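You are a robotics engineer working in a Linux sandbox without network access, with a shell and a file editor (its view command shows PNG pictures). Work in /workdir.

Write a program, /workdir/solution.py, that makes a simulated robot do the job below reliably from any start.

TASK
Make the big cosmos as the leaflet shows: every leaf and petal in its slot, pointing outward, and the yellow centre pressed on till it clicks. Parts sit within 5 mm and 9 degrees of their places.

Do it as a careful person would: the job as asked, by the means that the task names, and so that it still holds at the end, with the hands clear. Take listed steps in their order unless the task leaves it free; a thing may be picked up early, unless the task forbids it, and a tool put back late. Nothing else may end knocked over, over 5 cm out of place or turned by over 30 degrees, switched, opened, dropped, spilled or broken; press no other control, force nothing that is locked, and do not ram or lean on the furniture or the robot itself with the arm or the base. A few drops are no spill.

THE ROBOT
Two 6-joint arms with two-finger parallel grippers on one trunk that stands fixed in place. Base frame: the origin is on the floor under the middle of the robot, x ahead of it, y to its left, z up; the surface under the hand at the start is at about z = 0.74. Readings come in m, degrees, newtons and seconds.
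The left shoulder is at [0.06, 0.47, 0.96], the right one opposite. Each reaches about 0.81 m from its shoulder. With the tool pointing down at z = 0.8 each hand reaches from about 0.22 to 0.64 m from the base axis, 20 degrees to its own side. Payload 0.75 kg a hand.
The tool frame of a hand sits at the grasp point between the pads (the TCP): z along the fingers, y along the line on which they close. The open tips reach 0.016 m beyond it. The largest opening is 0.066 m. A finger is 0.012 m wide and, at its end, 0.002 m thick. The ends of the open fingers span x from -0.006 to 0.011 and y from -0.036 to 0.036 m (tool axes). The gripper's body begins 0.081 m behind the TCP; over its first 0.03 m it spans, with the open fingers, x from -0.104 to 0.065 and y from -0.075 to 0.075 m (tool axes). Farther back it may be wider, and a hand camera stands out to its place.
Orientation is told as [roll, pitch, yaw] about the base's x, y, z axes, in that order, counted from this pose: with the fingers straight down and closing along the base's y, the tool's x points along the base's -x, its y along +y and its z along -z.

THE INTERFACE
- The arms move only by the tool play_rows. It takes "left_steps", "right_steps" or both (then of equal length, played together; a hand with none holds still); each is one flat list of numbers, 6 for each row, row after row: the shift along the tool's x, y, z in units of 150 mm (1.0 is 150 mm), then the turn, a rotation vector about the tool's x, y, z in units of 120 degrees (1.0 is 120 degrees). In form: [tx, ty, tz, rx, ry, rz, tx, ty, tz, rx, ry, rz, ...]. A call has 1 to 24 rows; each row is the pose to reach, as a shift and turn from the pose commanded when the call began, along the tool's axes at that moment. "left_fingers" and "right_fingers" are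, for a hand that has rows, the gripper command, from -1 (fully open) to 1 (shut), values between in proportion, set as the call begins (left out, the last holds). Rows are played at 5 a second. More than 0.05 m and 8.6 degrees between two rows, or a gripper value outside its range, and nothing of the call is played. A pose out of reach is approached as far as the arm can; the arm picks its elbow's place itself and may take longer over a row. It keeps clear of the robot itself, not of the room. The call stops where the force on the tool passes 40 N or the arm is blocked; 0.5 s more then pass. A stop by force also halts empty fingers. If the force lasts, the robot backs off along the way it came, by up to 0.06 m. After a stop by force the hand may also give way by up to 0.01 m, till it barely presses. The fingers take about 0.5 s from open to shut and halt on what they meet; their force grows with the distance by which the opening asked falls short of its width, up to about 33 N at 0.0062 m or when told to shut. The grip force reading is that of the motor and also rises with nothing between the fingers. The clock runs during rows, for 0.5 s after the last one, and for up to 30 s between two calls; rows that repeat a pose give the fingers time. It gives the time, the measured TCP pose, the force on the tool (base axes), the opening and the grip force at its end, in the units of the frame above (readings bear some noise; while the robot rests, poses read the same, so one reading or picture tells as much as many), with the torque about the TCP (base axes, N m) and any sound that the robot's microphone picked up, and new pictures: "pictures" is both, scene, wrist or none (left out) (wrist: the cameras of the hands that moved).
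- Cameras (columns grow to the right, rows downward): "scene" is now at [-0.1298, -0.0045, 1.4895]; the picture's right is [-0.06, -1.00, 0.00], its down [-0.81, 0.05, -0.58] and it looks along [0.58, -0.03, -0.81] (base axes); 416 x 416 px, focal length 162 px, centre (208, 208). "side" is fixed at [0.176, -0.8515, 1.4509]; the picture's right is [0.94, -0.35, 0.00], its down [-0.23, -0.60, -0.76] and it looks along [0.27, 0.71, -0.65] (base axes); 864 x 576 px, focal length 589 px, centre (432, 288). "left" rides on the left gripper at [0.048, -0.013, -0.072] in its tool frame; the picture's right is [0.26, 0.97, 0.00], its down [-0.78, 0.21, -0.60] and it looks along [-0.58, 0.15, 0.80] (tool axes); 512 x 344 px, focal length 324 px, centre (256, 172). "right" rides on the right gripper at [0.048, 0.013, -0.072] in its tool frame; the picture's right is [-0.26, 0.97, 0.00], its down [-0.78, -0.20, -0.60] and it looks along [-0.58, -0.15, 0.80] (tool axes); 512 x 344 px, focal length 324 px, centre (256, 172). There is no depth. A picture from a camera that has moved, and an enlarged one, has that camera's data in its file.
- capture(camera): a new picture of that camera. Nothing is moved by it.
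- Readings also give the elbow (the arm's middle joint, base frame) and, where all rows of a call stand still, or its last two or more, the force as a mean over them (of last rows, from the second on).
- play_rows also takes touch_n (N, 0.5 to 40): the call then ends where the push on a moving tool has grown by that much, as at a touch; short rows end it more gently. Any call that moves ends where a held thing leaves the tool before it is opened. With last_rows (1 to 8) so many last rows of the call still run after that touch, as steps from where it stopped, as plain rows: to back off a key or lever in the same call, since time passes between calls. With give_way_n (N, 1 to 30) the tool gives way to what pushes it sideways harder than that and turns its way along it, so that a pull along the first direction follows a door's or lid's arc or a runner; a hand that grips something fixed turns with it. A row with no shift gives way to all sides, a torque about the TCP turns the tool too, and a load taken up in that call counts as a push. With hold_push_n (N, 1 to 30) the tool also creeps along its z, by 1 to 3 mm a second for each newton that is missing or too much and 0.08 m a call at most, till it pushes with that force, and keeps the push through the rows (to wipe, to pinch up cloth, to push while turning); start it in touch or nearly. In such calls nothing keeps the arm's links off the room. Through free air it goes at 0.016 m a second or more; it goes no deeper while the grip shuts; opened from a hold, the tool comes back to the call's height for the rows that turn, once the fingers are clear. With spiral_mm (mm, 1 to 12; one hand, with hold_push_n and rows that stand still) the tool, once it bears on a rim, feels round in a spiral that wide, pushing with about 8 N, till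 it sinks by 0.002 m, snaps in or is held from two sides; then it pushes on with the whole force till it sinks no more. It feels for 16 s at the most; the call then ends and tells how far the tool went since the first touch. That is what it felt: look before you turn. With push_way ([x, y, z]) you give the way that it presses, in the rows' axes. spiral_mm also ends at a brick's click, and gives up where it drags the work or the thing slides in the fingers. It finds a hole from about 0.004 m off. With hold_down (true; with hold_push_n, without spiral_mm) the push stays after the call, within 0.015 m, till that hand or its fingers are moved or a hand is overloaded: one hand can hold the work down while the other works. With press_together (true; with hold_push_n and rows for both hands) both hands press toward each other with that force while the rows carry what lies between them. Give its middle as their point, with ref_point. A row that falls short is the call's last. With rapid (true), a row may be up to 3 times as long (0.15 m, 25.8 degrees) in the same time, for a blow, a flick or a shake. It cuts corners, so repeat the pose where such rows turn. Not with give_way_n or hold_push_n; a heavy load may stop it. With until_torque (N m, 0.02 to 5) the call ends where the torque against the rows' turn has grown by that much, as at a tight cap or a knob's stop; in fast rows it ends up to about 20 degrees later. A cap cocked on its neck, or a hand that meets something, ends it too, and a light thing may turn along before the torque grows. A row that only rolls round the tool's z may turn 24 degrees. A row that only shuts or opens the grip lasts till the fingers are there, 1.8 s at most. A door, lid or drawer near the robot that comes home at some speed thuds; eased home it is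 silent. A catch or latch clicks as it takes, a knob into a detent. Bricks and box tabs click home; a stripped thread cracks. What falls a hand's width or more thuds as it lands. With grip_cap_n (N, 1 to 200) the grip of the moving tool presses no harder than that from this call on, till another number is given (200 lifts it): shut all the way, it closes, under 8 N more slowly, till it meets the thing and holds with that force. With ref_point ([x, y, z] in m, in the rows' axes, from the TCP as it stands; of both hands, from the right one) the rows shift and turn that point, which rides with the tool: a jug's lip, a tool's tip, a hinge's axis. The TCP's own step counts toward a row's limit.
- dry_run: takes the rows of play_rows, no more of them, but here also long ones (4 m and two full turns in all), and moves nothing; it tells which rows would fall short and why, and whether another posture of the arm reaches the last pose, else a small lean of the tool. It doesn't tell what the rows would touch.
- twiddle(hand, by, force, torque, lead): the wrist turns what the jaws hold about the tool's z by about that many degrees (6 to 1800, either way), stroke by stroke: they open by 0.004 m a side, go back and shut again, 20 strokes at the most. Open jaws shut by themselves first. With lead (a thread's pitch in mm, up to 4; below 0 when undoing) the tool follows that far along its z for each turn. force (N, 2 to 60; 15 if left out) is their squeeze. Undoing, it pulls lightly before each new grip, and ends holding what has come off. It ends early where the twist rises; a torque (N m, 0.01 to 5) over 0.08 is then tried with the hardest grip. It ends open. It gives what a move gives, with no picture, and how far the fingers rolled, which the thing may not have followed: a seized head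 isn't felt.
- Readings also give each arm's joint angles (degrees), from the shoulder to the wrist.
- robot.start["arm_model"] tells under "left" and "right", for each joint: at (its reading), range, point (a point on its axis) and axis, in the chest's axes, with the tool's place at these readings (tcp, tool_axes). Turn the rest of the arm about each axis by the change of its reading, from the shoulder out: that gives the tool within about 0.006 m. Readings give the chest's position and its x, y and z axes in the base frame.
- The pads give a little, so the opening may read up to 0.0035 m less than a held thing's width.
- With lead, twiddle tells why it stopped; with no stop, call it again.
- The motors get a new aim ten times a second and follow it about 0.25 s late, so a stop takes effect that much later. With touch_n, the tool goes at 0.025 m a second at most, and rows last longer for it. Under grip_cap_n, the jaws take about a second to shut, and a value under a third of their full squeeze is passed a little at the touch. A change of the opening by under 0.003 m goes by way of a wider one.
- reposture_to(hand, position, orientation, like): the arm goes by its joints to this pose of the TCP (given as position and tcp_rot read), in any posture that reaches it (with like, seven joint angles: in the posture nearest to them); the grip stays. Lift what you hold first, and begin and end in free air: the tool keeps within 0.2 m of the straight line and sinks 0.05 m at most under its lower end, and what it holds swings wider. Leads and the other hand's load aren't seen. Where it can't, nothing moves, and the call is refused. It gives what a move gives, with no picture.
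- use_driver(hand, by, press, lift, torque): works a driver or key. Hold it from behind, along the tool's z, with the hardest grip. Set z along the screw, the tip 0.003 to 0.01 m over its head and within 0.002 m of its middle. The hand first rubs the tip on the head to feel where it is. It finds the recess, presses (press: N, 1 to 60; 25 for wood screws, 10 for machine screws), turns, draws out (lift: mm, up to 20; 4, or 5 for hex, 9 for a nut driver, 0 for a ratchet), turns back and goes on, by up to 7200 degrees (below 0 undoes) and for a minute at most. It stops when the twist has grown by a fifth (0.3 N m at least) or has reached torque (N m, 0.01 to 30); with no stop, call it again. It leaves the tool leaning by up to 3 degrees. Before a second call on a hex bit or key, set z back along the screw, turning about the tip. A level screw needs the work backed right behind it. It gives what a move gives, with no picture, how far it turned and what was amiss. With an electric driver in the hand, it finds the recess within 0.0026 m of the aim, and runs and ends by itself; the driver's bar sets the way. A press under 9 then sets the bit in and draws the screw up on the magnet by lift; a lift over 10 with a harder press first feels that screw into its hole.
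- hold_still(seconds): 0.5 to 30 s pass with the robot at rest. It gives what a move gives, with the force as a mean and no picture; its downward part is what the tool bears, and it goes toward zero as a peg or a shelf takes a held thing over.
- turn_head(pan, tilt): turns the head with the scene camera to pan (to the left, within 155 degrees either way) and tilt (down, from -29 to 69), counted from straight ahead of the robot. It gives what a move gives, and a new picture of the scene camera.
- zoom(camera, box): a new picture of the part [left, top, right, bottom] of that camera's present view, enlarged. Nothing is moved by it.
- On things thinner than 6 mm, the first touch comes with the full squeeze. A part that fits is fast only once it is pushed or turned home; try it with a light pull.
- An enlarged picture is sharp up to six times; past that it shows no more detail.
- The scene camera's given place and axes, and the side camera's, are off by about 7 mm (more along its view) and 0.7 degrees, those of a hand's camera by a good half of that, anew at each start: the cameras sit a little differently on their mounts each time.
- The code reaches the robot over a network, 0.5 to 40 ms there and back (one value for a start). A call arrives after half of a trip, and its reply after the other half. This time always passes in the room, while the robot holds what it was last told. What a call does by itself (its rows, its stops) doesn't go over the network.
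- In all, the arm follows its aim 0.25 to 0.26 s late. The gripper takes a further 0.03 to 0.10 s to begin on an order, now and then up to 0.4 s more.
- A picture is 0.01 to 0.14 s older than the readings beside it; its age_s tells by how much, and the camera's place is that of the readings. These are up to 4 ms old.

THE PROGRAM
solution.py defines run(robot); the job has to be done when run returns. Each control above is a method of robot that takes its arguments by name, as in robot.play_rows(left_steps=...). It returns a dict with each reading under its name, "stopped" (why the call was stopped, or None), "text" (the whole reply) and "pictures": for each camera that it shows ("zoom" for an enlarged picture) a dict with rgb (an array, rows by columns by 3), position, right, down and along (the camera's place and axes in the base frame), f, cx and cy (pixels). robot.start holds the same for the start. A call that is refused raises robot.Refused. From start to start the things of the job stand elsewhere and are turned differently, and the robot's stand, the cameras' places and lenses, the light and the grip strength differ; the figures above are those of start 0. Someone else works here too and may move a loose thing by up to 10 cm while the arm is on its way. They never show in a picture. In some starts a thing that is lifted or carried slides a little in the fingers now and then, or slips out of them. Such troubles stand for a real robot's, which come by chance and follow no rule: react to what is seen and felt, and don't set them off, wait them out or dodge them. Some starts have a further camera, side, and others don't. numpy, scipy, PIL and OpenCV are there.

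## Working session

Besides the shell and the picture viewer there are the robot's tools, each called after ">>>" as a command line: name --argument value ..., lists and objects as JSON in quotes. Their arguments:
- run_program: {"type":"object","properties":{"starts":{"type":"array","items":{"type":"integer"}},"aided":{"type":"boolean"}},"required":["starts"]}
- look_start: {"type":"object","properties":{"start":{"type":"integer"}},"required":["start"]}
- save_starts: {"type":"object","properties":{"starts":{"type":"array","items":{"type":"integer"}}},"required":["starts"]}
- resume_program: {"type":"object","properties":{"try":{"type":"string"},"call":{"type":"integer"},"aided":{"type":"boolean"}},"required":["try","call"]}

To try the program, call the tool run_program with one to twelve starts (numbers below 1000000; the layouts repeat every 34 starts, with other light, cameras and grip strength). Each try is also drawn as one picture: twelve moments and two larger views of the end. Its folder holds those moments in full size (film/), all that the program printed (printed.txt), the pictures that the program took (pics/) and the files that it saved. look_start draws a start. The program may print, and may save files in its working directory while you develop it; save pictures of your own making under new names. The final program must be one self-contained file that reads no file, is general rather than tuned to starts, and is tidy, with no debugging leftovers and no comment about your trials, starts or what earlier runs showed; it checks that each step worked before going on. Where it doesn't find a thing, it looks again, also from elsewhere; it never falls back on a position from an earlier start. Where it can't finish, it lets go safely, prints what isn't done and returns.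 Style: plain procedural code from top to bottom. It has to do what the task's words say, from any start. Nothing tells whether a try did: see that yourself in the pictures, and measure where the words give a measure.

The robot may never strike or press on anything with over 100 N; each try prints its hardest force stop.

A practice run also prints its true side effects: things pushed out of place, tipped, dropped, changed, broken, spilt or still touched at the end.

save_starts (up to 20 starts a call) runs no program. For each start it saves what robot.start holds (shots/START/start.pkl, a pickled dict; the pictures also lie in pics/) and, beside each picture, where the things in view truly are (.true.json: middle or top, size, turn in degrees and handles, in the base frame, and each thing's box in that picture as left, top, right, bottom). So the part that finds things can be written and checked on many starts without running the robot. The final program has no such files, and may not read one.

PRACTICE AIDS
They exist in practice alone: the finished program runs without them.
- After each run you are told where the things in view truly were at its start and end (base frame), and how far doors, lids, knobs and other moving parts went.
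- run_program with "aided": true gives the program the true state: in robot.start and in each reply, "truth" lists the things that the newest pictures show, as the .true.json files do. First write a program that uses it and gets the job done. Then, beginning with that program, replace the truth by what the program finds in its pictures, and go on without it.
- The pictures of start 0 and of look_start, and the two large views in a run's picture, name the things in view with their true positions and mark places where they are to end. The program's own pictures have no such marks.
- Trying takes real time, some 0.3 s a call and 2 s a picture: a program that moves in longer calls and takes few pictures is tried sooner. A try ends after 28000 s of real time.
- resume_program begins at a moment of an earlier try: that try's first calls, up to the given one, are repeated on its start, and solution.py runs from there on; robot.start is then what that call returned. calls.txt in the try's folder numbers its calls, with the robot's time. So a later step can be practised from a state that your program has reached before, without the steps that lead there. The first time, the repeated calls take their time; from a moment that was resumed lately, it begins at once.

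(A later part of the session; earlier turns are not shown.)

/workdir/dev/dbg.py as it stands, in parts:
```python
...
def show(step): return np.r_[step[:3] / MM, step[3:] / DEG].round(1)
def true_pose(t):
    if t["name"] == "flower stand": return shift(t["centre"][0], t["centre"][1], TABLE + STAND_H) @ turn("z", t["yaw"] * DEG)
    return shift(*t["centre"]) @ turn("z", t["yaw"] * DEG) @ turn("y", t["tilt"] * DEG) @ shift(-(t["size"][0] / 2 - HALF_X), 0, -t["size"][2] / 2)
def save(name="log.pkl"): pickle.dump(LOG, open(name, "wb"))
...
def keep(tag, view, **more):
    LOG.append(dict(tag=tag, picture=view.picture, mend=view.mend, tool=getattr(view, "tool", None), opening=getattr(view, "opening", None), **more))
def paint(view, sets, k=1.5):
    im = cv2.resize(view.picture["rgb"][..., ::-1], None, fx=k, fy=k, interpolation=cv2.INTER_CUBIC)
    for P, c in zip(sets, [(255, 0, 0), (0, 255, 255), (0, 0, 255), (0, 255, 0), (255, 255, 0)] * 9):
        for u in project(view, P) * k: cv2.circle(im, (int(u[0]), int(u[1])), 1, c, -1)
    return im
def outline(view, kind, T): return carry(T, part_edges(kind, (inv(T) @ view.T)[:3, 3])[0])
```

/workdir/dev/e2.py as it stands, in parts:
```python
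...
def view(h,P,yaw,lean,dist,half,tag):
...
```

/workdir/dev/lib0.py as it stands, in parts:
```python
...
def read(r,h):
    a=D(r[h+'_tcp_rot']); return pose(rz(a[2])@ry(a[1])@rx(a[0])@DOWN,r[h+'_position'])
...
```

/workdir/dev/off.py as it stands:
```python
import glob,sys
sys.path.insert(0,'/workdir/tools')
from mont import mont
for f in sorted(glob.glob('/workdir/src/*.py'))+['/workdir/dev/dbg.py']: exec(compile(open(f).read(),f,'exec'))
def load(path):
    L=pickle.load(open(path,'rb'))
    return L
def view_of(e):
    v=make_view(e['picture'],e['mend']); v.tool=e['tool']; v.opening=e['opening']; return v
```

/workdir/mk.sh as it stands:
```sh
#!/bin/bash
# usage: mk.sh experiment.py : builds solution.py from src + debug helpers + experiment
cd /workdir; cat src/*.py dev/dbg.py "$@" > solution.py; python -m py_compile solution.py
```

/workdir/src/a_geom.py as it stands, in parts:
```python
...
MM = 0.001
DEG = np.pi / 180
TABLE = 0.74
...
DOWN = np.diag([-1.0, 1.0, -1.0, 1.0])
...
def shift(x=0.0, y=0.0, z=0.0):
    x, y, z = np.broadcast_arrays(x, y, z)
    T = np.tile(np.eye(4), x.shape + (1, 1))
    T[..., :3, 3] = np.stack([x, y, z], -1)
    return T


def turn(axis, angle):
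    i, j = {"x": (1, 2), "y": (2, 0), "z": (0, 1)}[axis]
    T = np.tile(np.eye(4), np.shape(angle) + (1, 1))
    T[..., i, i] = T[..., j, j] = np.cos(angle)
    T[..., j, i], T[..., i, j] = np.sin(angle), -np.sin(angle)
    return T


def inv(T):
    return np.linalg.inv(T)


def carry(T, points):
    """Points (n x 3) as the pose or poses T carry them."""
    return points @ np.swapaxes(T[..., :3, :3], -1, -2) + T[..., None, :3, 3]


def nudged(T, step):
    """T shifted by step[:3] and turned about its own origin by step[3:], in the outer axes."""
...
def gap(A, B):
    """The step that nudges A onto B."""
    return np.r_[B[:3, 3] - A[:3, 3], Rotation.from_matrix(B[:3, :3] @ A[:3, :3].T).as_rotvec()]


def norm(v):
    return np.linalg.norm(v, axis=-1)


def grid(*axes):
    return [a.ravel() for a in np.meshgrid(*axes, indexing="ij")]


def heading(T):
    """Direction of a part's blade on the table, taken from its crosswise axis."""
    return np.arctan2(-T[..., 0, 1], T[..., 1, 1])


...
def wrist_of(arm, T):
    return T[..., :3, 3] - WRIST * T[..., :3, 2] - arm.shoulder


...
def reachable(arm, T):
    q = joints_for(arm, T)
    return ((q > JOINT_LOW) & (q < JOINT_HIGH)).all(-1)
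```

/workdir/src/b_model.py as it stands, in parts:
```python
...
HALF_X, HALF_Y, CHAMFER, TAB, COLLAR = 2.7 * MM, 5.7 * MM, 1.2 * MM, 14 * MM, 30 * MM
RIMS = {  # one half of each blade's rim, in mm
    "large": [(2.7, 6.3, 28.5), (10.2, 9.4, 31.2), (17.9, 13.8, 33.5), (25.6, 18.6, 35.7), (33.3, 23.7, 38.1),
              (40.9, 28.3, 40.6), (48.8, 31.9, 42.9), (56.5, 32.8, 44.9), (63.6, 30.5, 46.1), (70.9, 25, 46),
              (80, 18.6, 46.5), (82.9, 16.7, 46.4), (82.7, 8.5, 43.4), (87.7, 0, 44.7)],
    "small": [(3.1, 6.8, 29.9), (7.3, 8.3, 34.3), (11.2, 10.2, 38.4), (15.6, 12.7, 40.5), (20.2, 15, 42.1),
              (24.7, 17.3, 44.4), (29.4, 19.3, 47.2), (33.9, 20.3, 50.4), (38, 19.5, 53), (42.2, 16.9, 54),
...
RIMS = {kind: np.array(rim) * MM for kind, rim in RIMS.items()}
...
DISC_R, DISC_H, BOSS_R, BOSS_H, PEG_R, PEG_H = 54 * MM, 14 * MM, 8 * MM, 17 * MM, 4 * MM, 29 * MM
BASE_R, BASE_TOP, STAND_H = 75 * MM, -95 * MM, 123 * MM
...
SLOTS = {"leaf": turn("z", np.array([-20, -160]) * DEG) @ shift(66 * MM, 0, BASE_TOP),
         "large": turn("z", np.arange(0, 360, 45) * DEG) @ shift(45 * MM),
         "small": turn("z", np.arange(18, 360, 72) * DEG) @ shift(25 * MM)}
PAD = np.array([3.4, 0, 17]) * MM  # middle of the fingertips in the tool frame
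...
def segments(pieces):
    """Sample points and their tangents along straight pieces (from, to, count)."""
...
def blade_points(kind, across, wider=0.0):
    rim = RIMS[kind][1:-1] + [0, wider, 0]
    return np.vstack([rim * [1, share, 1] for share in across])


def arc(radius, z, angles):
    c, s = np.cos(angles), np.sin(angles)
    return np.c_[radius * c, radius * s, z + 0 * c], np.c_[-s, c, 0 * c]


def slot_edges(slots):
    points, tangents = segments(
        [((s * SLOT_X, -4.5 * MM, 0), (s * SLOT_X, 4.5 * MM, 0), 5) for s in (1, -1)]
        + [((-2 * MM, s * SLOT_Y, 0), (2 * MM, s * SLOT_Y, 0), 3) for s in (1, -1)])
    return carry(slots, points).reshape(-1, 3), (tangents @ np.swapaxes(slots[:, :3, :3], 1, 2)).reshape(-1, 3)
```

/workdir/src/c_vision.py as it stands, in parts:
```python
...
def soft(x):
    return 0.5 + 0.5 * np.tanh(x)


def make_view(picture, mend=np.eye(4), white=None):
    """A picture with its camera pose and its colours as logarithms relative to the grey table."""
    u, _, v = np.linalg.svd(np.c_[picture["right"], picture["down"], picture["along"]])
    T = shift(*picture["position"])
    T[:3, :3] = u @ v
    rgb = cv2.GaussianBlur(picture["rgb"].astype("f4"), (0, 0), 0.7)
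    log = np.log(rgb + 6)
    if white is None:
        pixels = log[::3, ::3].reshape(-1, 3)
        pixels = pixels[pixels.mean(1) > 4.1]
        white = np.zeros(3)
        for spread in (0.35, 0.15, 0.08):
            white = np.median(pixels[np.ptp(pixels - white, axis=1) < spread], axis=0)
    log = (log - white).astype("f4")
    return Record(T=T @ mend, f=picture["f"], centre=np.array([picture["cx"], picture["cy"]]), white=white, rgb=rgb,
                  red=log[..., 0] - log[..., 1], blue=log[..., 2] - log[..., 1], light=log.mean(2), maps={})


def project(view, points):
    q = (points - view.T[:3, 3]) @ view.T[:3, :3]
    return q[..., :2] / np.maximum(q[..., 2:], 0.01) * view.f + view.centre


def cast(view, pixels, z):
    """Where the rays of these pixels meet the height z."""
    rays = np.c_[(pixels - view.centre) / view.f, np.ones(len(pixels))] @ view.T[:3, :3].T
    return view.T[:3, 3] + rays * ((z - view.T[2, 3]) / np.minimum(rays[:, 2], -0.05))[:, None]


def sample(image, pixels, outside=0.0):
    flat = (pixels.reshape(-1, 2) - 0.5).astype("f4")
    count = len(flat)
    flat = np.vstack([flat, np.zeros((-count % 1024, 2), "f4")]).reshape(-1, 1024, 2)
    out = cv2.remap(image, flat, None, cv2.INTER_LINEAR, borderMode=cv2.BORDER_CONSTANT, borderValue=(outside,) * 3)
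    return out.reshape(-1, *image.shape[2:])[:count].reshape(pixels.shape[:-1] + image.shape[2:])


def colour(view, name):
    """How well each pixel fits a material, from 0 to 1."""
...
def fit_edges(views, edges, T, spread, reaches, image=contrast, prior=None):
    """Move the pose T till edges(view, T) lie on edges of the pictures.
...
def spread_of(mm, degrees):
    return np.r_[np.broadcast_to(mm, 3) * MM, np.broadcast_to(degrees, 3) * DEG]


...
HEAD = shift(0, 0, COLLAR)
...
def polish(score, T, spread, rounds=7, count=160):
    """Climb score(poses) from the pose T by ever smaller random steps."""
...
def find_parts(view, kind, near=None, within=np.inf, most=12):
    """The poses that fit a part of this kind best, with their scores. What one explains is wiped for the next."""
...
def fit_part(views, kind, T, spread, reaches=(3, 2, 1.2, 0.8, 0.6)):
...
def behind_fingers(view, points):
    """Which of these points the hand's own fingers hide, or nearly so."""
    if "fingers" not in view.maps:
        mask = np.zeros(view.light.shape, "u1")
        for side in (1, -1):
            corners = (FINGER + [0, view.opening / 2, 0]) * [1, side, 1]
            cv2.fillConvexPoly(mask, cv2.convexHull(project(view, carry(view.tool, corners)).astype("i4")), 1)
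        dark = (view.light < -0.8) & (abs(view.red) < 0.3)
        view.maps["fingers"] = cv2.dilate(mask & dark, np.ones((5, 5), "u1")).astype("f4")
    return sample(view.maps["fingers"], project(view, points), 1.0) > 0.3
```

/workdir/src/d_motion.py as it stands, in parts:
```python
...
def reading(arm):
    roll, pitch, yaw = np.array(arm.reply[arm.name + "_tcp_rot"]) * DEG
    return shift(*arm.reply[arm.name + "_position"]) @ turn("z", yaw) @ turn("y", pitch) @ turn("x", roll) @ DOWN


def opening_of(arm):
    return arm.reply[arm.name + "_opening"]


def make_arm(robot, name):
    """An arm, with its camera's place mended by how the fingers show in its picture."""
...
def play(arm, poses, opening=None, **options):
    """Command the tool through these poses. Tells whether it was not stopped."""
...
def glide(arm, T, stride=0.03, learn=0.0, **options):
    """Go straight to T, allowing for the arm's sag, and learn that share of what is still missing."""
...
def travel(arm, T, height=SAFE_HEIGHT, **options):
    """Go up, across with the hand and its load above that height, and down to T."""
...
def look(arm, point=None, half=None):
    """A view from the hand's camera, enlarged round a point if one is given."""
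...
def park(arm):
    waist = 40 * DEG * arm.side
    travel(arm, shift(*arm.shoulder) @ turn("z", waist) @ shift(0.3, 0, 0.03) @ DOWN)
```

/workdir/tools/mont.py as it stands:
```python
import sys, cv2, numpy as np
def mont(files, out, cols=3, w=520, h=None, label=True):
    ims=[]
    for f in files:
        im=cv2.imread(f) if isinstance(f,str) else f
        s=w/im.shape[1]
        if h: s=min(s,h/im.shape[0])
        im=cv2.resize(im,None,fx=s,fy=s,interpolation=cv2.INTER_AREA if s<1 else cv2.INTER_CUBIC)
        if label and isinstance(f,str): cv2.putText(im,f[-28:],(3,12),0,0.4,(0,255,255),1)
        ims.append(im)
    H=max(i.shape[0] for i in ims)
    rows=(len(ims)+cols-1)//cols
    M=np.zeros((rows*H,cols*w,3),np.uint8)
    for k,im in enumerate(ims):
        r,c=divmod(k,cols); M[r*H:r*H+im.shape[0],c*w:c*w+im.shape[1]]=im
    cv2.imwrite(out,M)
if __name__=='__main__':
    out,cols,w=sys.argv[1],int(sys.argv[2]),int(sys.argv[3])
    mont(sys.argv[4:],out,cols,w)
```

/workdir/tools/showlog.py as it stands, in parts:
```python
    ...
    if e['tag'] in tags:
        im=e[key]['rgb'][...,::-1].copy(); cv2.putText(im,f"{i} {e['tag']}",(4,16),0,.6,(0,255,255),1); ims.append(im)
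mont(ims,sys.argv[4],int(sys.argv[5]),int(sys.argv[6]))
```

View /workdir/tmp/a.png

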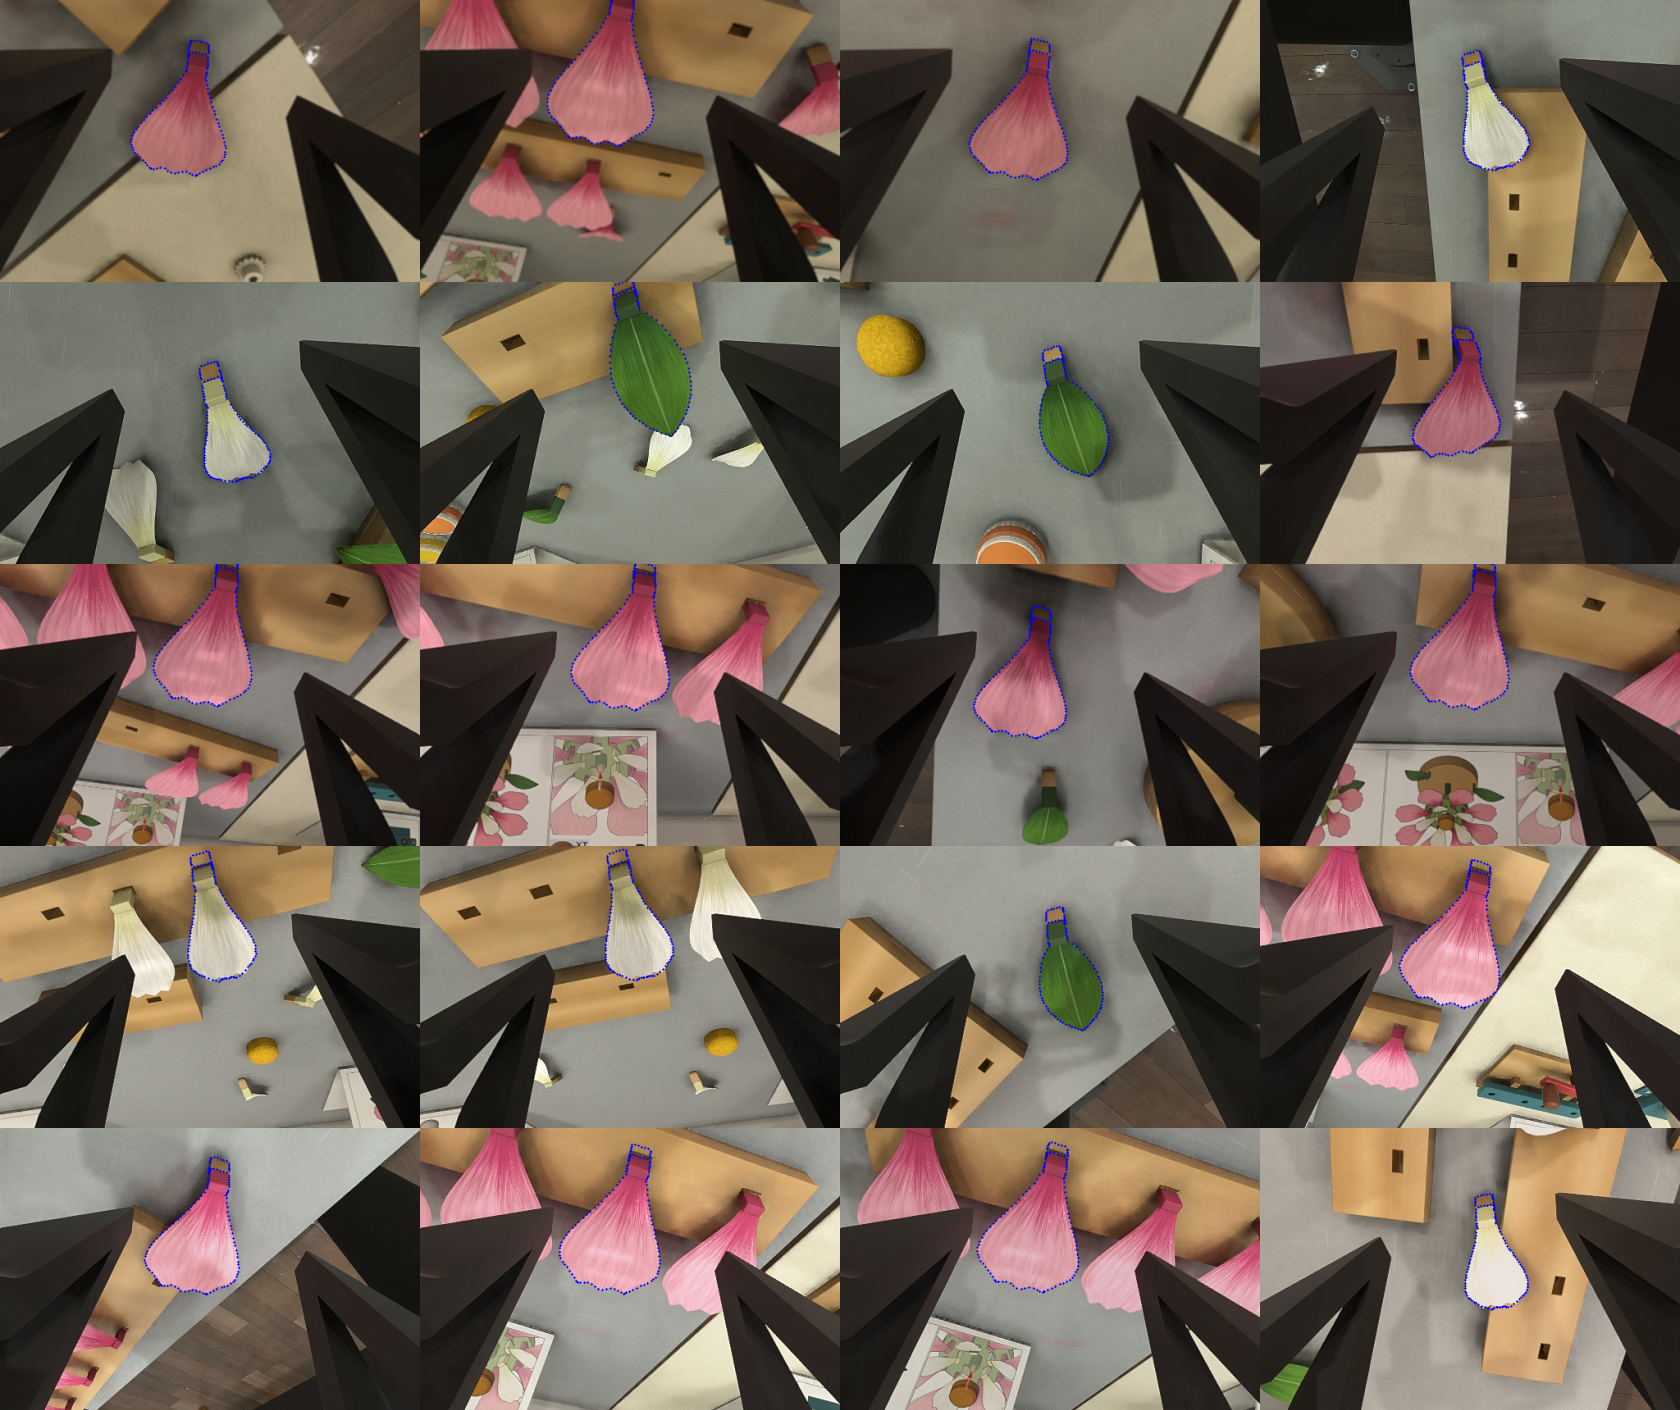

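```bash
cd /workdir; cat >> src/c_vision.py <<'E'


# ---------------------------------------------------------------- finding the stand

def stand_edges(view, T):
    eye = (inv(T) @ view.T)[:3, 3]
    toward = np.arctan2(eye[1], eye[0])
    rings = [slot_edges(np.concatenate(list(SLOTS.values()))), arc(DISC_R, 0, np.arange(0, 360, 6) * DEG),
             arc(BASE_R, BASE_TOP, toward + np.arange(80, 281, 8) * DEG)]
    for radius, low, high in ((BOSS_R, 3 * MM, BOSS_H - 2 * MM), (PEG_R, BOSS_H + 2 * MM, PEG_H - 3 * MM)):
        tangent = np.arccos(min(radius / norm(eye[:2]), 1))
        rings.append(segments([((radius * np.cos(a), radius * np.sin(a), low),
                                (radius * np.cos(a), radius * np.sin(a), high), 4)
                               for a in (toward - tangent, toward + tangent)]))
    points, tangents = (np.vstack(part) for part in zip(*rings))
    through = points + (eye - points) * (points[:, 2:] / (points[:, 2:] - eye[2]))
    hidden = (points[:, 2] < -MM) & (norm(through[:, :2]) < DISC_R + 6 * MM)
    hidden |= (points[:, 2] > -MM) & (eye[2] < 0.01)
    seen = ~hidden & ~behind_fingers(view, carry(T, points))
    return points[seen], tangents[seen]


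def disc_score(view, poses, with_slots):
    def mean_of(image, points):
        return sample(image, project(view, carry(poses, points))).mean(-1)

    angles = np.arange(0, 360, 15) * DEG
    inside = np.vstack([arc(r * MM, 0, angles)[0] for r in (16, 35, 51)])
    outside = np.vstack([arc(DISC_R + 4 * MM, z, angles)[0] for z in (0, -DISC_H)])
    green = colour(view, "leaf") * soft((view.light + 0.75) / 0.1)
    score = mean_of(green, inside) - mean_of(green, outside)
    if with_slots:
        slots = np.concatenate([SLOTS["large"], SLOTS["small"], SLOTS["small"]])
        holes, beside = (carry(slots, np.c_[0 * y, y, 0 * y] * MM).reshape(-1, 3)
                         for y in (np.array([-4, 0, 4]), np.array([-9, 9])))
        score += mean_of(view.light, beside) - mean_of(view.light, holes)
    return score


def find_stand(view):
    pixels = np.argwhere(colour(view, "leaf")[::2, ::2] > 0.6)[:, ::-1] * 2 + 0.5
    places = np.unique(np.round(cast(view, pixels, TABLE + STAND_H)[:, :2] / 0.004), axis=0) * 0.004
    places = places[(places[:, 0] > 0.2) & (places[:, 0] < 0.8)]
    if not len(places):
        return None, 0.0
    poses = shift(*places.T, TABLE + STAND_H)
    T = poses[disc_score(view, poses, False).argmax()]
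    x, y, yaw = grid(np.arange(-4, 5) * 2 * MM, np.arange(-4, 5) * 2 * MM, np.arange(0, 360, 3) * DEG)
    poses = T @ shift(x, y) @ turn("z", yaw)
    scores = disc_score(view, poses, True)
    tries = []
    for _ in range(6):
        tries.append(polish(lambda T: disc_score(view, T, True), poses[scores.argmax()], spread_of(2, 1.5)))
        scores[np.cos(yaw - yaw[scores.argmax()]) > 0.95] = -9
    T = max(tries, key=lambda t: t[1])[0]
    return fit_edges([view], stand_edges, T, spread_of(5, 3), np.array([2.5, 2, 1.2, 0.8]) * MM)
E
python - <<'E'
s=open('/workdir/src/c_vision.py').read()
s=s.replace('''    if "fingers" not in view.maps:''','''    if view.tool is None:
        return np.zeros(len(points), bool)
    if "fingers" not in view.maps:''').replace("light=log.mean(2), maps={})","light=log.mean(2), maps={},\n                  tool=None)")
open('/workdir/src/c_vision.py','w').write(s)
E
cat > dev/t3.py <<'E'
exec(open('/workdir/dev/off.py').read())
import json
ims=[]
for run in sys.argv[1:]:
    L=load(f'/workdir/runs/{run}/log.pkl'); S=true_pose(L[0]['truth'][0])
    for e in L[2:4]:
        v=view_of(e); t0=time.time(); T,sh=find_stand(v); print(round(sh,2),show(gap(S,T)),round(time.time()-t0,1)); ims.append(paint(v,[carry(T,stand_edges(v,T)[0])],1))
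for e in load('/workdir/dev/log9.pkl')[:4]:
    v=make_view(e['pic']); T,sh=find_stand(v); print(round(sh,2),T[:3,3]*1000,heading(T)/DEG); ims.append(paint(v,[carry(T,stand_edges(v,T)[0])],1))
mont(ims,'/workdir/tmp/a.png',4,416)
for s in range(20):
    t=json.load(open(f'/workdir/shots/{s}/pics/000_side.true.json'))['things'][0]; c=np.array(t['centre'][:2]); print(s,(norm(c-[[.06,.47],[.06,-.47]])*1000).round(),t['yaw'],end='; ')
E
python dev/t3.py 008_start3 008_start14 008_start8 008_start15
```

```text
0.91 [14.4  1.1  4.3  0.2 -0.2 -0.3] 0.8
0.66 [15.1  1.2  3.6  0.  -0.2 -0.3] 0.8
0.2 [  4.5  14.4  -0.7   2.5   4.  -14.4] 0.6
0.97 [ 8.5 -6.4  0.7 -0.5 -0.1 -0.1] 0.7
0.84 [ 3.   5.  -7.9  0.1  0.7  0.8] 0.6
0.83 [ 3.4  5.1 -8.3 -0.2  0.7  0.7] 0.7
0.15 [-20.   29.6   3.1  10.6  -2.4 122.8] 0.7
0.92 [ 3.6 13.1 -3.8  0.4 -0.1  0.1] 0.7
0.66 [466.3   4.1 859.8] -88.24387430282779
0.71 [463.2  -0.9 858.7] -89.27696975204655
0.76 [466.1   0.1 864.8] -88.36553763764454
0.19 [469.3  29.3 861.9] 14.943176840097115
0 [651. 670.] -68.0; 1 [565. 652.] 81.0; 2 [649. 710.] -150.0; 3 [617. 649.] -89.0; 4 [646. 635.] -48.0; 5 [627. 778.] -24.0; 6 [581. 714.] 144.0; 7 [764. 629.] 3.0; 8 [686. 675.] -176.0; 9 [619. 619.] -90.0; 10 [699. 539.] -87.0; 11 [789. 596.] -99.0; 12 [642. 626.] -174.0; 13 [726. 602.] 169.0; 14 [674. 623.] -6.0; 15 [760. 694.] -111.0; 16 [760. 692.] 170.0; 17 [583. 723.] -3.0; 18 [583. 836.] -4.0; 19 [612. 677.] -84.0; 
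```

View /workdir/tmp/a.png

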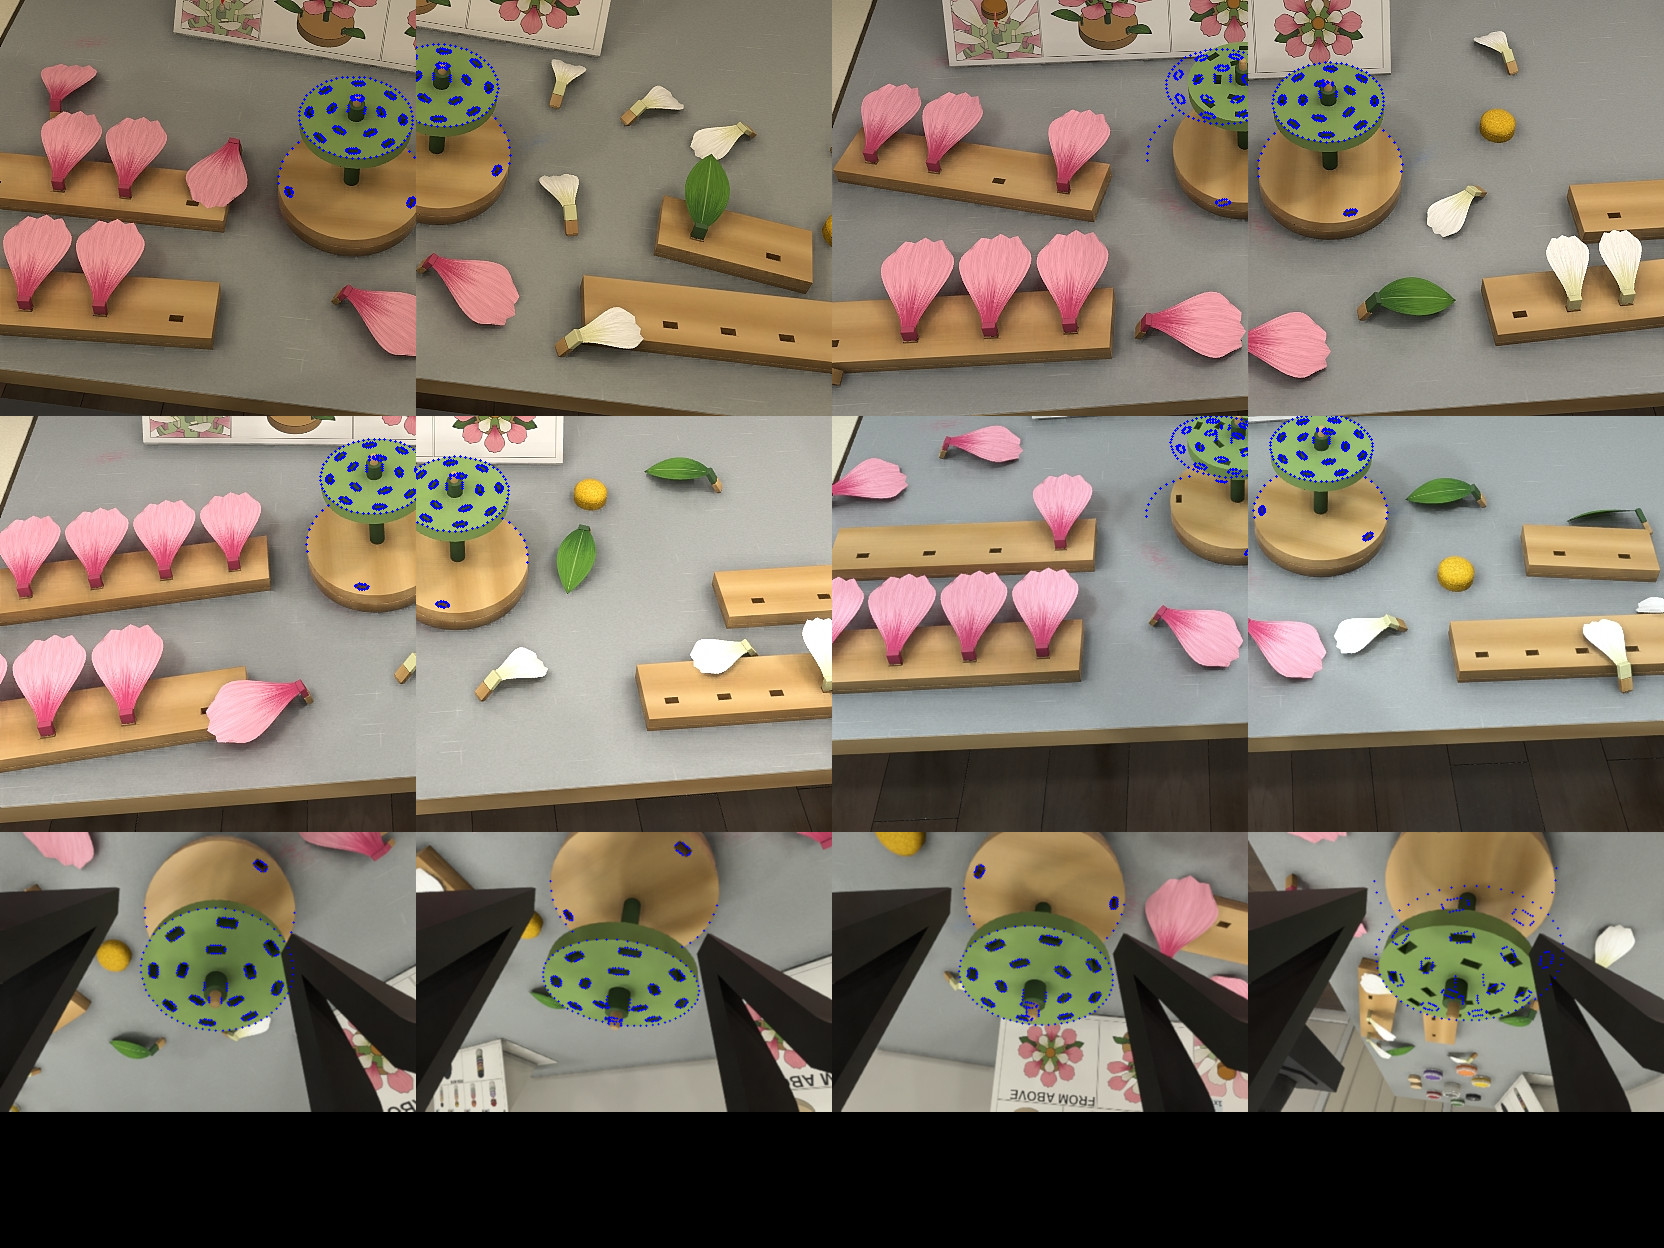

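```bash
cd /workdir; cat > dev/act0.py <<'E'


def grip_pose(theta, depth=10 * MM, flip=False):
    return shift(0, 0, COLLAR - depth) @ turn("y", theta) @ turn("z", np.pi * flip) @ DOWN @ shift(*-PAD)


def truth_now(robot):
    t = robot.capture(camera="scene")["truth"]
    return t["things"] if isinstance(t, dict) else t


def back(T, d): return T @ shift(0, 0, -d)


def pick(a, kind, P, G, opening=0.026):
    travel(a, back(P @ G, 0.06), opening=0.066)
    print(" hover", show(glide(a, back(P @ G, 0.05), learn=1)))
    v = look(a); f = find_parts(v, kind, carry(P, blade_points(kind, (0,))).mean(0), .035, 1)
    P, sh = fit_part([v], kind, f[0][0], spread_of(5, 6)); keep("hover", v, kind=kind, P=P)
    print(" found", round(f[0][1], 2), round(sh, 2))
    print(" 32", show(glide(a, back(P @ G, 0.032), learn=.8, opening=0.04)))
    print(" 20", show(glide(a, back(P @ G, 0.02), learn=.8)))
    v = look(a); Q, sh = fit_part([v], kind, P, spread_of(2, 2)); keep("near", v, kind=kind, P=Q)
    print(" refit", round(sh, 2), show(gap(P @ HEAD, Q @ HEAD))); P = Q
    print(" 10", show(glide(a, back(P @ G, 0.01), learn=.8, opening=opening)))
    print(" 4", show(glide(a, back(P @ G, 0.004), learn=.8)))
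    print(" 0", show(glide(a, P @ G, learn=.8)))
    v = look(a); Q, sh = fit_part([v], kind, P, spread_of(2, 2)); keep("at", v, kind=kind, P=Q)
    print(" at", round(sh, 2), show(gap(P @ HEAD, Q @ HEAD)), "pad in part", (inv(Q) @ v.tool @ shift(*PAD))[:3, 3] / MM); P = Q
    play(a, [a.aim] * 3, opening=0.0); print(" shut", opening_of(a), a.reply[a.name + "_grip_force"], a.reply["stopped"])
    v = look(a); Q, sh = fit_part([v], kind, P, spread_of(3, 4)); keep("shut", v, kind=kind, P=Q)
    print(" shut", round(sh, 2), show(gap(P @ HEAD, Q @ HEAD)))
    H = inv(v.tool) @ Q
    glide(a, nudged(reading(a), [0, 0, 0.05]), 0.01)
    v = look(a); Q, sh = fit_part([v], kind, v.tool @ H, spread_of(3, 4)); keep("held", v, kind=kind, P=Q)
    print(" held", round(sh, 2), opening_of(a), show(gap(H @ HEAD, inv(v.tool) @ Q @ HEAD)), "vs plan", show(gap(inv(G) @ HEAD, inv(v.tool) @ Q @ HEAD)))
    return inv(v.tool) @ Q


def track_stand(v, S):
    S = polish(lambda T: disc_score(v, T, True), S, spread_of(5, 2), count=400)[0]
    return fit_edges([v], stand_edges, S, spread_of(5, 3), np.array([2.5, 2, 1.2, 0.8, 0.5]) * MM)


def insert(a, kind, H, S, slot):
    a.load = carry(H, np.vstack([RIMS[kind], [(0, 0, 0)]]))
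    def goal(h): return S @ slot @ shift(0, 0, h) @ inv(H)
    def see(tag, wide=False):
        nonlocal S, H
        v = look(a)
        U, s1 = track_stand(v, S) if wide else fit_edges([v], stand_edges, S, spread_of(2, 1), np.array([1.5, 1, .6, .5]) * MM)
        Q, s2 = fit_part([v], kind, v.tool @ H, spread_of(1, 2), (1.5, 1, .6, .5)); keep(tag, v, kind=kind, P=Q, S=U)
        print(" ", tag, round(s1, 2), round(s2, 2), "dS", show(gap(S, U)), "dH", show(gap(H, inv(v.tool) @ Q)), "tab", show(gap(np.eye(4), inv(U @ slot) @ Q)))
        S, H = U, inv(v.tool) @ Q
    def go(h, learn=.8):
        e = glide(a, goal(h), learn=learn); print(" ", round(h / MM), show(e), a.reply[a.name + "_force"], a.reply["stopped"] or "")
    travel(a, goal(0.04)); go(0.03, 1); see("above", True); go(0.018); go(0.01); see("ten"); go(0.006); go(0.003); see("three")
    go(-0.003, 0); go(-0.008, 0); go(-0.014, 0); see("in"); go(-0.02, 0); see("pushed")
    play(a, [a.aim] * 2, opening=0.022); print(" open", a.reply["stopped"], a.reply["text"][-200:])
    glide(a, back(reading(a), 0.04)); play(a, [a.aim], opening=0.066)
    v = look(a); S, s1 = track_stand(v, S); Q, s2 = fit_part([v], kind, S @ slot @ shift(0, 0, -TAB), spread_of(3, 5)); keep("after", v, kind=kind, P=Q, S=S)
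    print(" after", round(s1, 2), round(s2, 2), show(gap(np.eye(4), inv(S @ slot) @ Q))); a.load = np.zeros((0, 3))
    return S
E
cat > dev/e6.py <<'E'


def run(robot):
    try:
        arms = [make_arm(robot, n) for n in ("left", "right")]
        for a in arms: park(a)
        a = arms[0]; used = []
        for near in ((0.5, 0.33), (0.39, 0.2), (0.5, 0.40)):
            truth = truth_now(robot); S = true_pose(truth[0])
            P = min([true_pose(t) for t in truth if t["name"] == "large petal"], key=lambda P: norm(P[:2, 3] - near))
            G = grip_pose(-15 * DEG); print("pick", P[:3, 3] / MM, reachable(a, P @ G))
            H = pick(a, "large", P, G)
            d = norm(wrist_of(a, S @ SLOTS["large"] @ shift(0, 0, .03) @ inv(H))) + 9 * ~reachable(a, S @ SLOTS["large"] @ inv(H)); d[used] = 9
            used.append(int(d.argmin())); print("slot", used, d.min())
            insert(a, "large", H, S, SLOTS["large"][used[-1]])
            park(a)
    finally: save()
E
./mk.sh dev/act0.py dev/e6.py
cat > tools/sl.py <<'E'
exec(open('/workdir/dev/off.py').read())
# usage: sl.py run selection(tags or a:b) cols width
L=load(f'/workdir/runs/{sys.argv[1]}/log.pkl'); sel=sys.argv[2]; ims=[]
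for i,e in enumerate(L):
    if (':' in sel and int(sel.split(':')[0])<=i<int(sel.split(':')[1])) or e['tag'] in sel.split(',') or str(i) in sel.split(','):
        v=view_of(e); sets=[]
        if e.get('P') is not None and len(sys.argv)<6: sets.append(outline(v,e['kind'],e['P']))
        if e.get('S') is not None and len(sys.argv)<6: sets.append(carry(e['S'],stand_edges(v,e['S'])[0]))
        for p in e.get('pts',[]): sets.append(p)
        im=paint(v,sets); cv2.putText(im,f"{i} {e['tag']}",(4,24),0,.9,(0,255,255),2); ims.append(im)
mont(ims,'/workdir/tmp/a.png',int(sys.argv[3]),int(sys.argv[4]))
E
```

```text
(no output)
```

>>> run_program --starts '[18]' --aided true

```text
start 18: the program ran to its end; ended at 124 s after 112 calls; force stops 0; side effects: none; picture: runs/009_start18/film.png
truly, at the start (base frame, m): flower stand middle [0.572, 0.191, 0.816], turned -4.0 degrees; large petal middle [0.363, 0.516, 0.752], turned 47.0 degrees; large petal middle [0.386, 0.203, 0.742], turned 166.0 degrees; large petal middle [0.408, 0.097, 0.742], turned -165.0 degrees; large petal middle [0.346, 0.32, 0.75], turned -57.0 degrees; large petal middle [0.615, 0.593, 0.742], turned -132.0 degrees; large petal middle [0.512, 0.488, 0.767], turned -6.0 degrees; large petal middle [0.505, 0.419, 0.767], turned -6.0 degrees; large petal middle [0.498, 0.349, 0.767], turned -6.0 degrees; small petal middle [0.38, -0.003, 0.772], turned 5.0 degrees; small petal middle [0.462, -0.013, 0.742], turned 105.0 degrees; small petal middle [0.388, -0.103, 0.772], turned 5.0 degrees; small petal middle [0.516, -0.33, 0.742], turned -107.0 degrees; small petal middle [0.439, -0.35, 0.742], turned -70.0 degrees; crepe leaf middle [0.589, -0.16, 0.742],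 turned -154.0 degrees; crepe leaf middle [0.546, 0.035, 0.742], turned -133.0 degrees
truly, at the end (base frame, m): flower stand middle [0.571, 0.191, 0.816], turned -4.0 degrees; large petal middle [0.363, 0.516, 0.752], turned 47.0 degrees; large petal middle [0.679, 0.188, 0.777], turned 172.0 degrees; large petal middle [0.408, 0.097, 0.742], turned -165.0 degrees; large petal middle [0.346, 0.32, 0.75], turned -57.0 degrees; large petal middle [0.615, 0.593, 0.742], turned -132.0 degrees; large petal middle [0.508, 0.49, 0.767], turned -7.0 degrees; large petal middle [0.583, 0.076, 0.766], turned 105.0 degrees; large petal middle [0.63, 0.125, 0.872], turned -49.0 degrees; small petal middle [0.38, -0.003, 0.772], turned 5.0 degrees; small petal middle [0.462, -0.013, 0.742], turned 105.0 degrees; small petal middle [0.388, -0.103, 0.772], turned 5.0 degrees; small petal middle [0.516, -0.33, 0.742], turned -107.0 degrees; small petal middle [0.439, -0.35, 0.742], turned -70.0 degrees; crepe leaf middle [0.589, -0.16, 0.742], turned -154.0 degrees; crepe leaf middle [0.55, 0.031, 0.75], turned -165.0 degrees
 0.1  0. ] dH [ 0.6  0.3 -0.5 -0.5  0.8  0.3] tab [ 2.7 -0.3  3.2 -0.  -0.9 -0.1]
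  -20 [ -4.2   2.2 -21.9   0.9   2.3   0.5] [2.9, -0.7, 15.2] 
  pushed 0.86 0.5 dS [-0.3 -0.1 -0.1 -0.1 -0.  -0.1] dH [ 0.1  0.3 -0.3 -1.1 -1.2 -0.6] tab [ 6.4 -0.3  2.7  0.3 -3.6  0.9]
 open None 649]
left joints allow a turn about the tool's z of: [200.0, -140.0]
chest position: [-0.0001, -0.0, 0.9601]
chest axes: [[1.0, 0.0, 0.0], [0.0, 1.0, 0.0], [0.0, 0.0, 1.0]]
head pan, tilt: [8.8, 41.5]
 after 0.9 0.33 [ -2.5   0.2 -11.7   3.6   1.8   1. ]
pick [459.  424.4 746.5] True
 hover [ 0.4  4.3 -8.4  0.6  0.8  0.3]
 found 1.02 0.93
 32 [ 1.  -0.9  1.9  0.   0.   0. ]
 20 [ 3.4 -0.5  1.1 -0.  -0.4  0. ]
 refit 0.59 [ 1.9 -2.2  0.4 -0.8  1.  -1.5]
 10 [ 2.2  1.9  1.1  0.  -0.2  0.2]
 4 [ 1.8 -0.2  0.5  0.1 -0.5  0.3]
 0 [-0.6  0.2 -0.4  0.2 -0.1 -0. ]
 at 0.84 [-2.5 -1.5  0.3  0.4 -0.2  1.2] pad in part [ 2.9  1.8 20.3]
 shut 0.016 33.3 None
 shut 0.73 [ 1.5  1.8  1.6 -2.   0.2  0.5]
 held 0.91 0.0158 [ 0.1  0.  -0.4 -0.1  0.1  0.1] vs plan [ 2.8 -0.3 -1.8  1.4 -0.  -1.5]
slot [7, 0, 6] 0.5982927165414164
  30 [-5.7 -1.  14.3 -1.1 -0.5 -0.5] [6.8, -4.2, -0.1] 
  above 0.77 0.84 dS [ 0.9 -0.8 -1.7  5.  -1.4 -0.6] dH [-0.9  0.2  0.9  0.  -0.3  0.5] tab [-3.   4.4 20.5 -1.6 -4.2  0.6]
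  18 [ 2.1  1.5  5.1  0.  -0.4  0.6] [9.2, -6.8, 0.5] 
  10 [ 1.2 -0.7  1.8 -0.5  0.   0.1] [11.0, -6.4, 0.2] 
  ten 0.37 0.76 dS [-0.3 -0.1  0.  -0.9  0.7  0.7] dH [ 0.5  0.1 -1.  -0.1  0.5  0.1] tab [-1.  -2.3  8.5  0.8  1.8 -0.9]
  6 [-0.3 -0.9 -5.1 -0.1  0.6  0. ] [8.7, -5.0, 0.8] 
  3 [ 0.1  0.2 -5.6  0.1  0.3 -0.2] [6.7, -4.1, 1.4] 
  three 0.89 0.78 dS [ 0.7 -0.1  0.5 -0.6 -1.1 -1.1] dH [ 0.  -0.  -0.2 -0.   0.2  0.2] tab [ 0.4 -0.1  7.6 -0.8  0.6  1.2]
  -3 [ 0.1  2.  -5.2  0.5  0.1 -0.2] [6.7, -4.0, 6.3] 
  -8 [  0.1   2.4 -10.    0.8   0.4  -0.4] [5.0, -2.3, 9.6] 
  -14 [ -0.1   3.1 -16.    1.1   0.7  -0.2] [0.3, -0.8, 7.1] 
  in 0.74 0.62 dS [-0.1 -0.5  0.2  0.  -0.1 -0.2] dH [-0.   0.2 -0.  -0.6  0.2 -0.2] tab [ 2.8  1.2  2.1  1.2 -0.9  0.9]
  -20 [ -0.5   5.  -20.8   1.7   1.5  -0. ] [-5.5, 3.4, 6.8] 
  pushed 0.68 0.53 dS [-0.1 -0.1  0.2  0.1  0.1 -0.1] dH [-0.2 -0.2  0.1  0.5 -0.4  0. ] tab [ 5.4  1.8  1.2  1.2 -2.1  0.1]
 open None 649]
left joints allow a turn about the tool's z of: [100.0, -240.0]
chest position: [-0.0001, -0.0, 0.9601]
chest axes: [[1.0, 0.0, 0.0], [0.0, 1.0, 0.0], [0.0, 0.0, 1.0]]
head pan, tilt: [8.8, 41.5]
 after 0.87 0.29 [ -0.6   0.1 -13.9   1.9   1.6   1.3]
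```

```bash
cd /workdir; head -32 runs/009_start18/printed.txt | cut -c1-170; python tools/sl.py 009_start18 0:12 3 560
```

```text
pick [453.9 353.6 746.5] True
 hover [ 0.9 -0.1 -6.4  0.3 -0.3 -0.1]
 found 1.0 0.93
 32 [-0.1  1.1  1.4 -0.2  0.   0.1]
 20 [ 1.4  1.8 -0.4 -0.2  0.   0.4]
 refit 0.9 [-0.2 -3.4  0.1 -0.   0.3 -0.4]
 10 [ 5.2 -1.5  3.4 -0.2 -0.7  0. ]
 4 [ 0.9 -0.8  0.7  0.1 -0.2  0.1]
 0 [-0.4  0.3  1.   0.2 -0.2  0.1]
 at 0.82 [-0.5 -1.  -0.  -0.  -0.   0. ] pad in part [ 1.1  0.8 19.4]
 shut 0.0143 32.8 None
 shut 0.8 [ 0.7  0.6  0.7 -0.6  1.2  0.1]
 held 0.86 0.0142 [ 0.6  0.  -1.6  0.3  0.6  0.1] vs plan [ 1.   0.  -3.2  0.9  1.4  0.2]
slot [7] 0.5935436353028201
  30 [-5.  -0.8 12.5 -0.9 -0.3 -0.4] [7.4, -3.3, 0.0] 
  above 0.96 0.88 dS [ 1.5  0.2 -1.   3.9 -0.4 -1.1] dH [-0.7  0.1  1.   0.  -0.3  0. ] tab [ 1.7  4.8 19.7 -2.6 -2.   1.5]
  18 [-0.3  0.1 -4.   0.5  0.3 -0. ] [-5.8, 3.7, -2.6] 
  10 [-1.2 -0.2 -4.3  0.2  0.4  0. ] [2.9, -2.9, 1.0] 
  ten 0.9 0.92 dS [ 0.2 -0.5  1.1 -0.3 -0.5 -0.2] dH [-0.1  0.   0.2  0.  -0.1  0.1] tab [ 0.9  1.4 12.8 -0.   0.2  0.2]
  6 [ 0.7 -0.3  9.2 -0.5 -0.8 -0.1] [7.8, -6.2, 0.7] 
  3 [ 0.9  0.1  8.1 -0.5 -0.7  0.1] [8.4, -5.2, -0.3] 
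  three 0.88 0.77 dS [-0.9 -0.9 -0.7 -0.  -0.8  0. ] dH [-0.1 -0.  -0.2  0.1  0.   0. ] tab [-0.9 -0.4 -4.4 -1.   1.4 -0.4]
  -3 [ 0.3 -1.5  0.4  0.2 -0.1  0.1] [10.7, -5.3, 0.0] 
  -8 [ 0.2 -0.6 -0.8  0.3 -0.   0.2] [9.3, -4.6, -0.7] 
  -14 [ 1.   0.  -1.7  0.4  0.2  0.2] [8.4, -6.1, 1.0] 
  in 0.87 0.73 dS [-0.1 -1.1  0.3 -0.  -0.1 -0.3] dH [-0.5  0.2  0.9 -0.2 -0.4  0. ] tab [  0.    0.1 -13.   -0.   -0.6   0.1]
  -20 [ 0.3 -0.3 -6.6  0.5  0.6 -0. ] [0.3, 0.4, 0.9] 
  pushed 0.9 0.72 dS [-0.2  0.2  0.  -0.   0.  -0. ] dH [-0.3  0.   0.4  0.2 -0.1  0.1] tab [  0.7   0.2 -13.4  -0.   -1.   -0. ]
 open None 671]
left joints allow a turn about the tool's z of: [150.0, -190.0]
chest position: [-0.0001, -0.0, 0.9601]
chest axes: [[1.0, 0.0, 0.0], [0.0, 1.0, 0.0], [0.0, 0.0, 1.0]]
```

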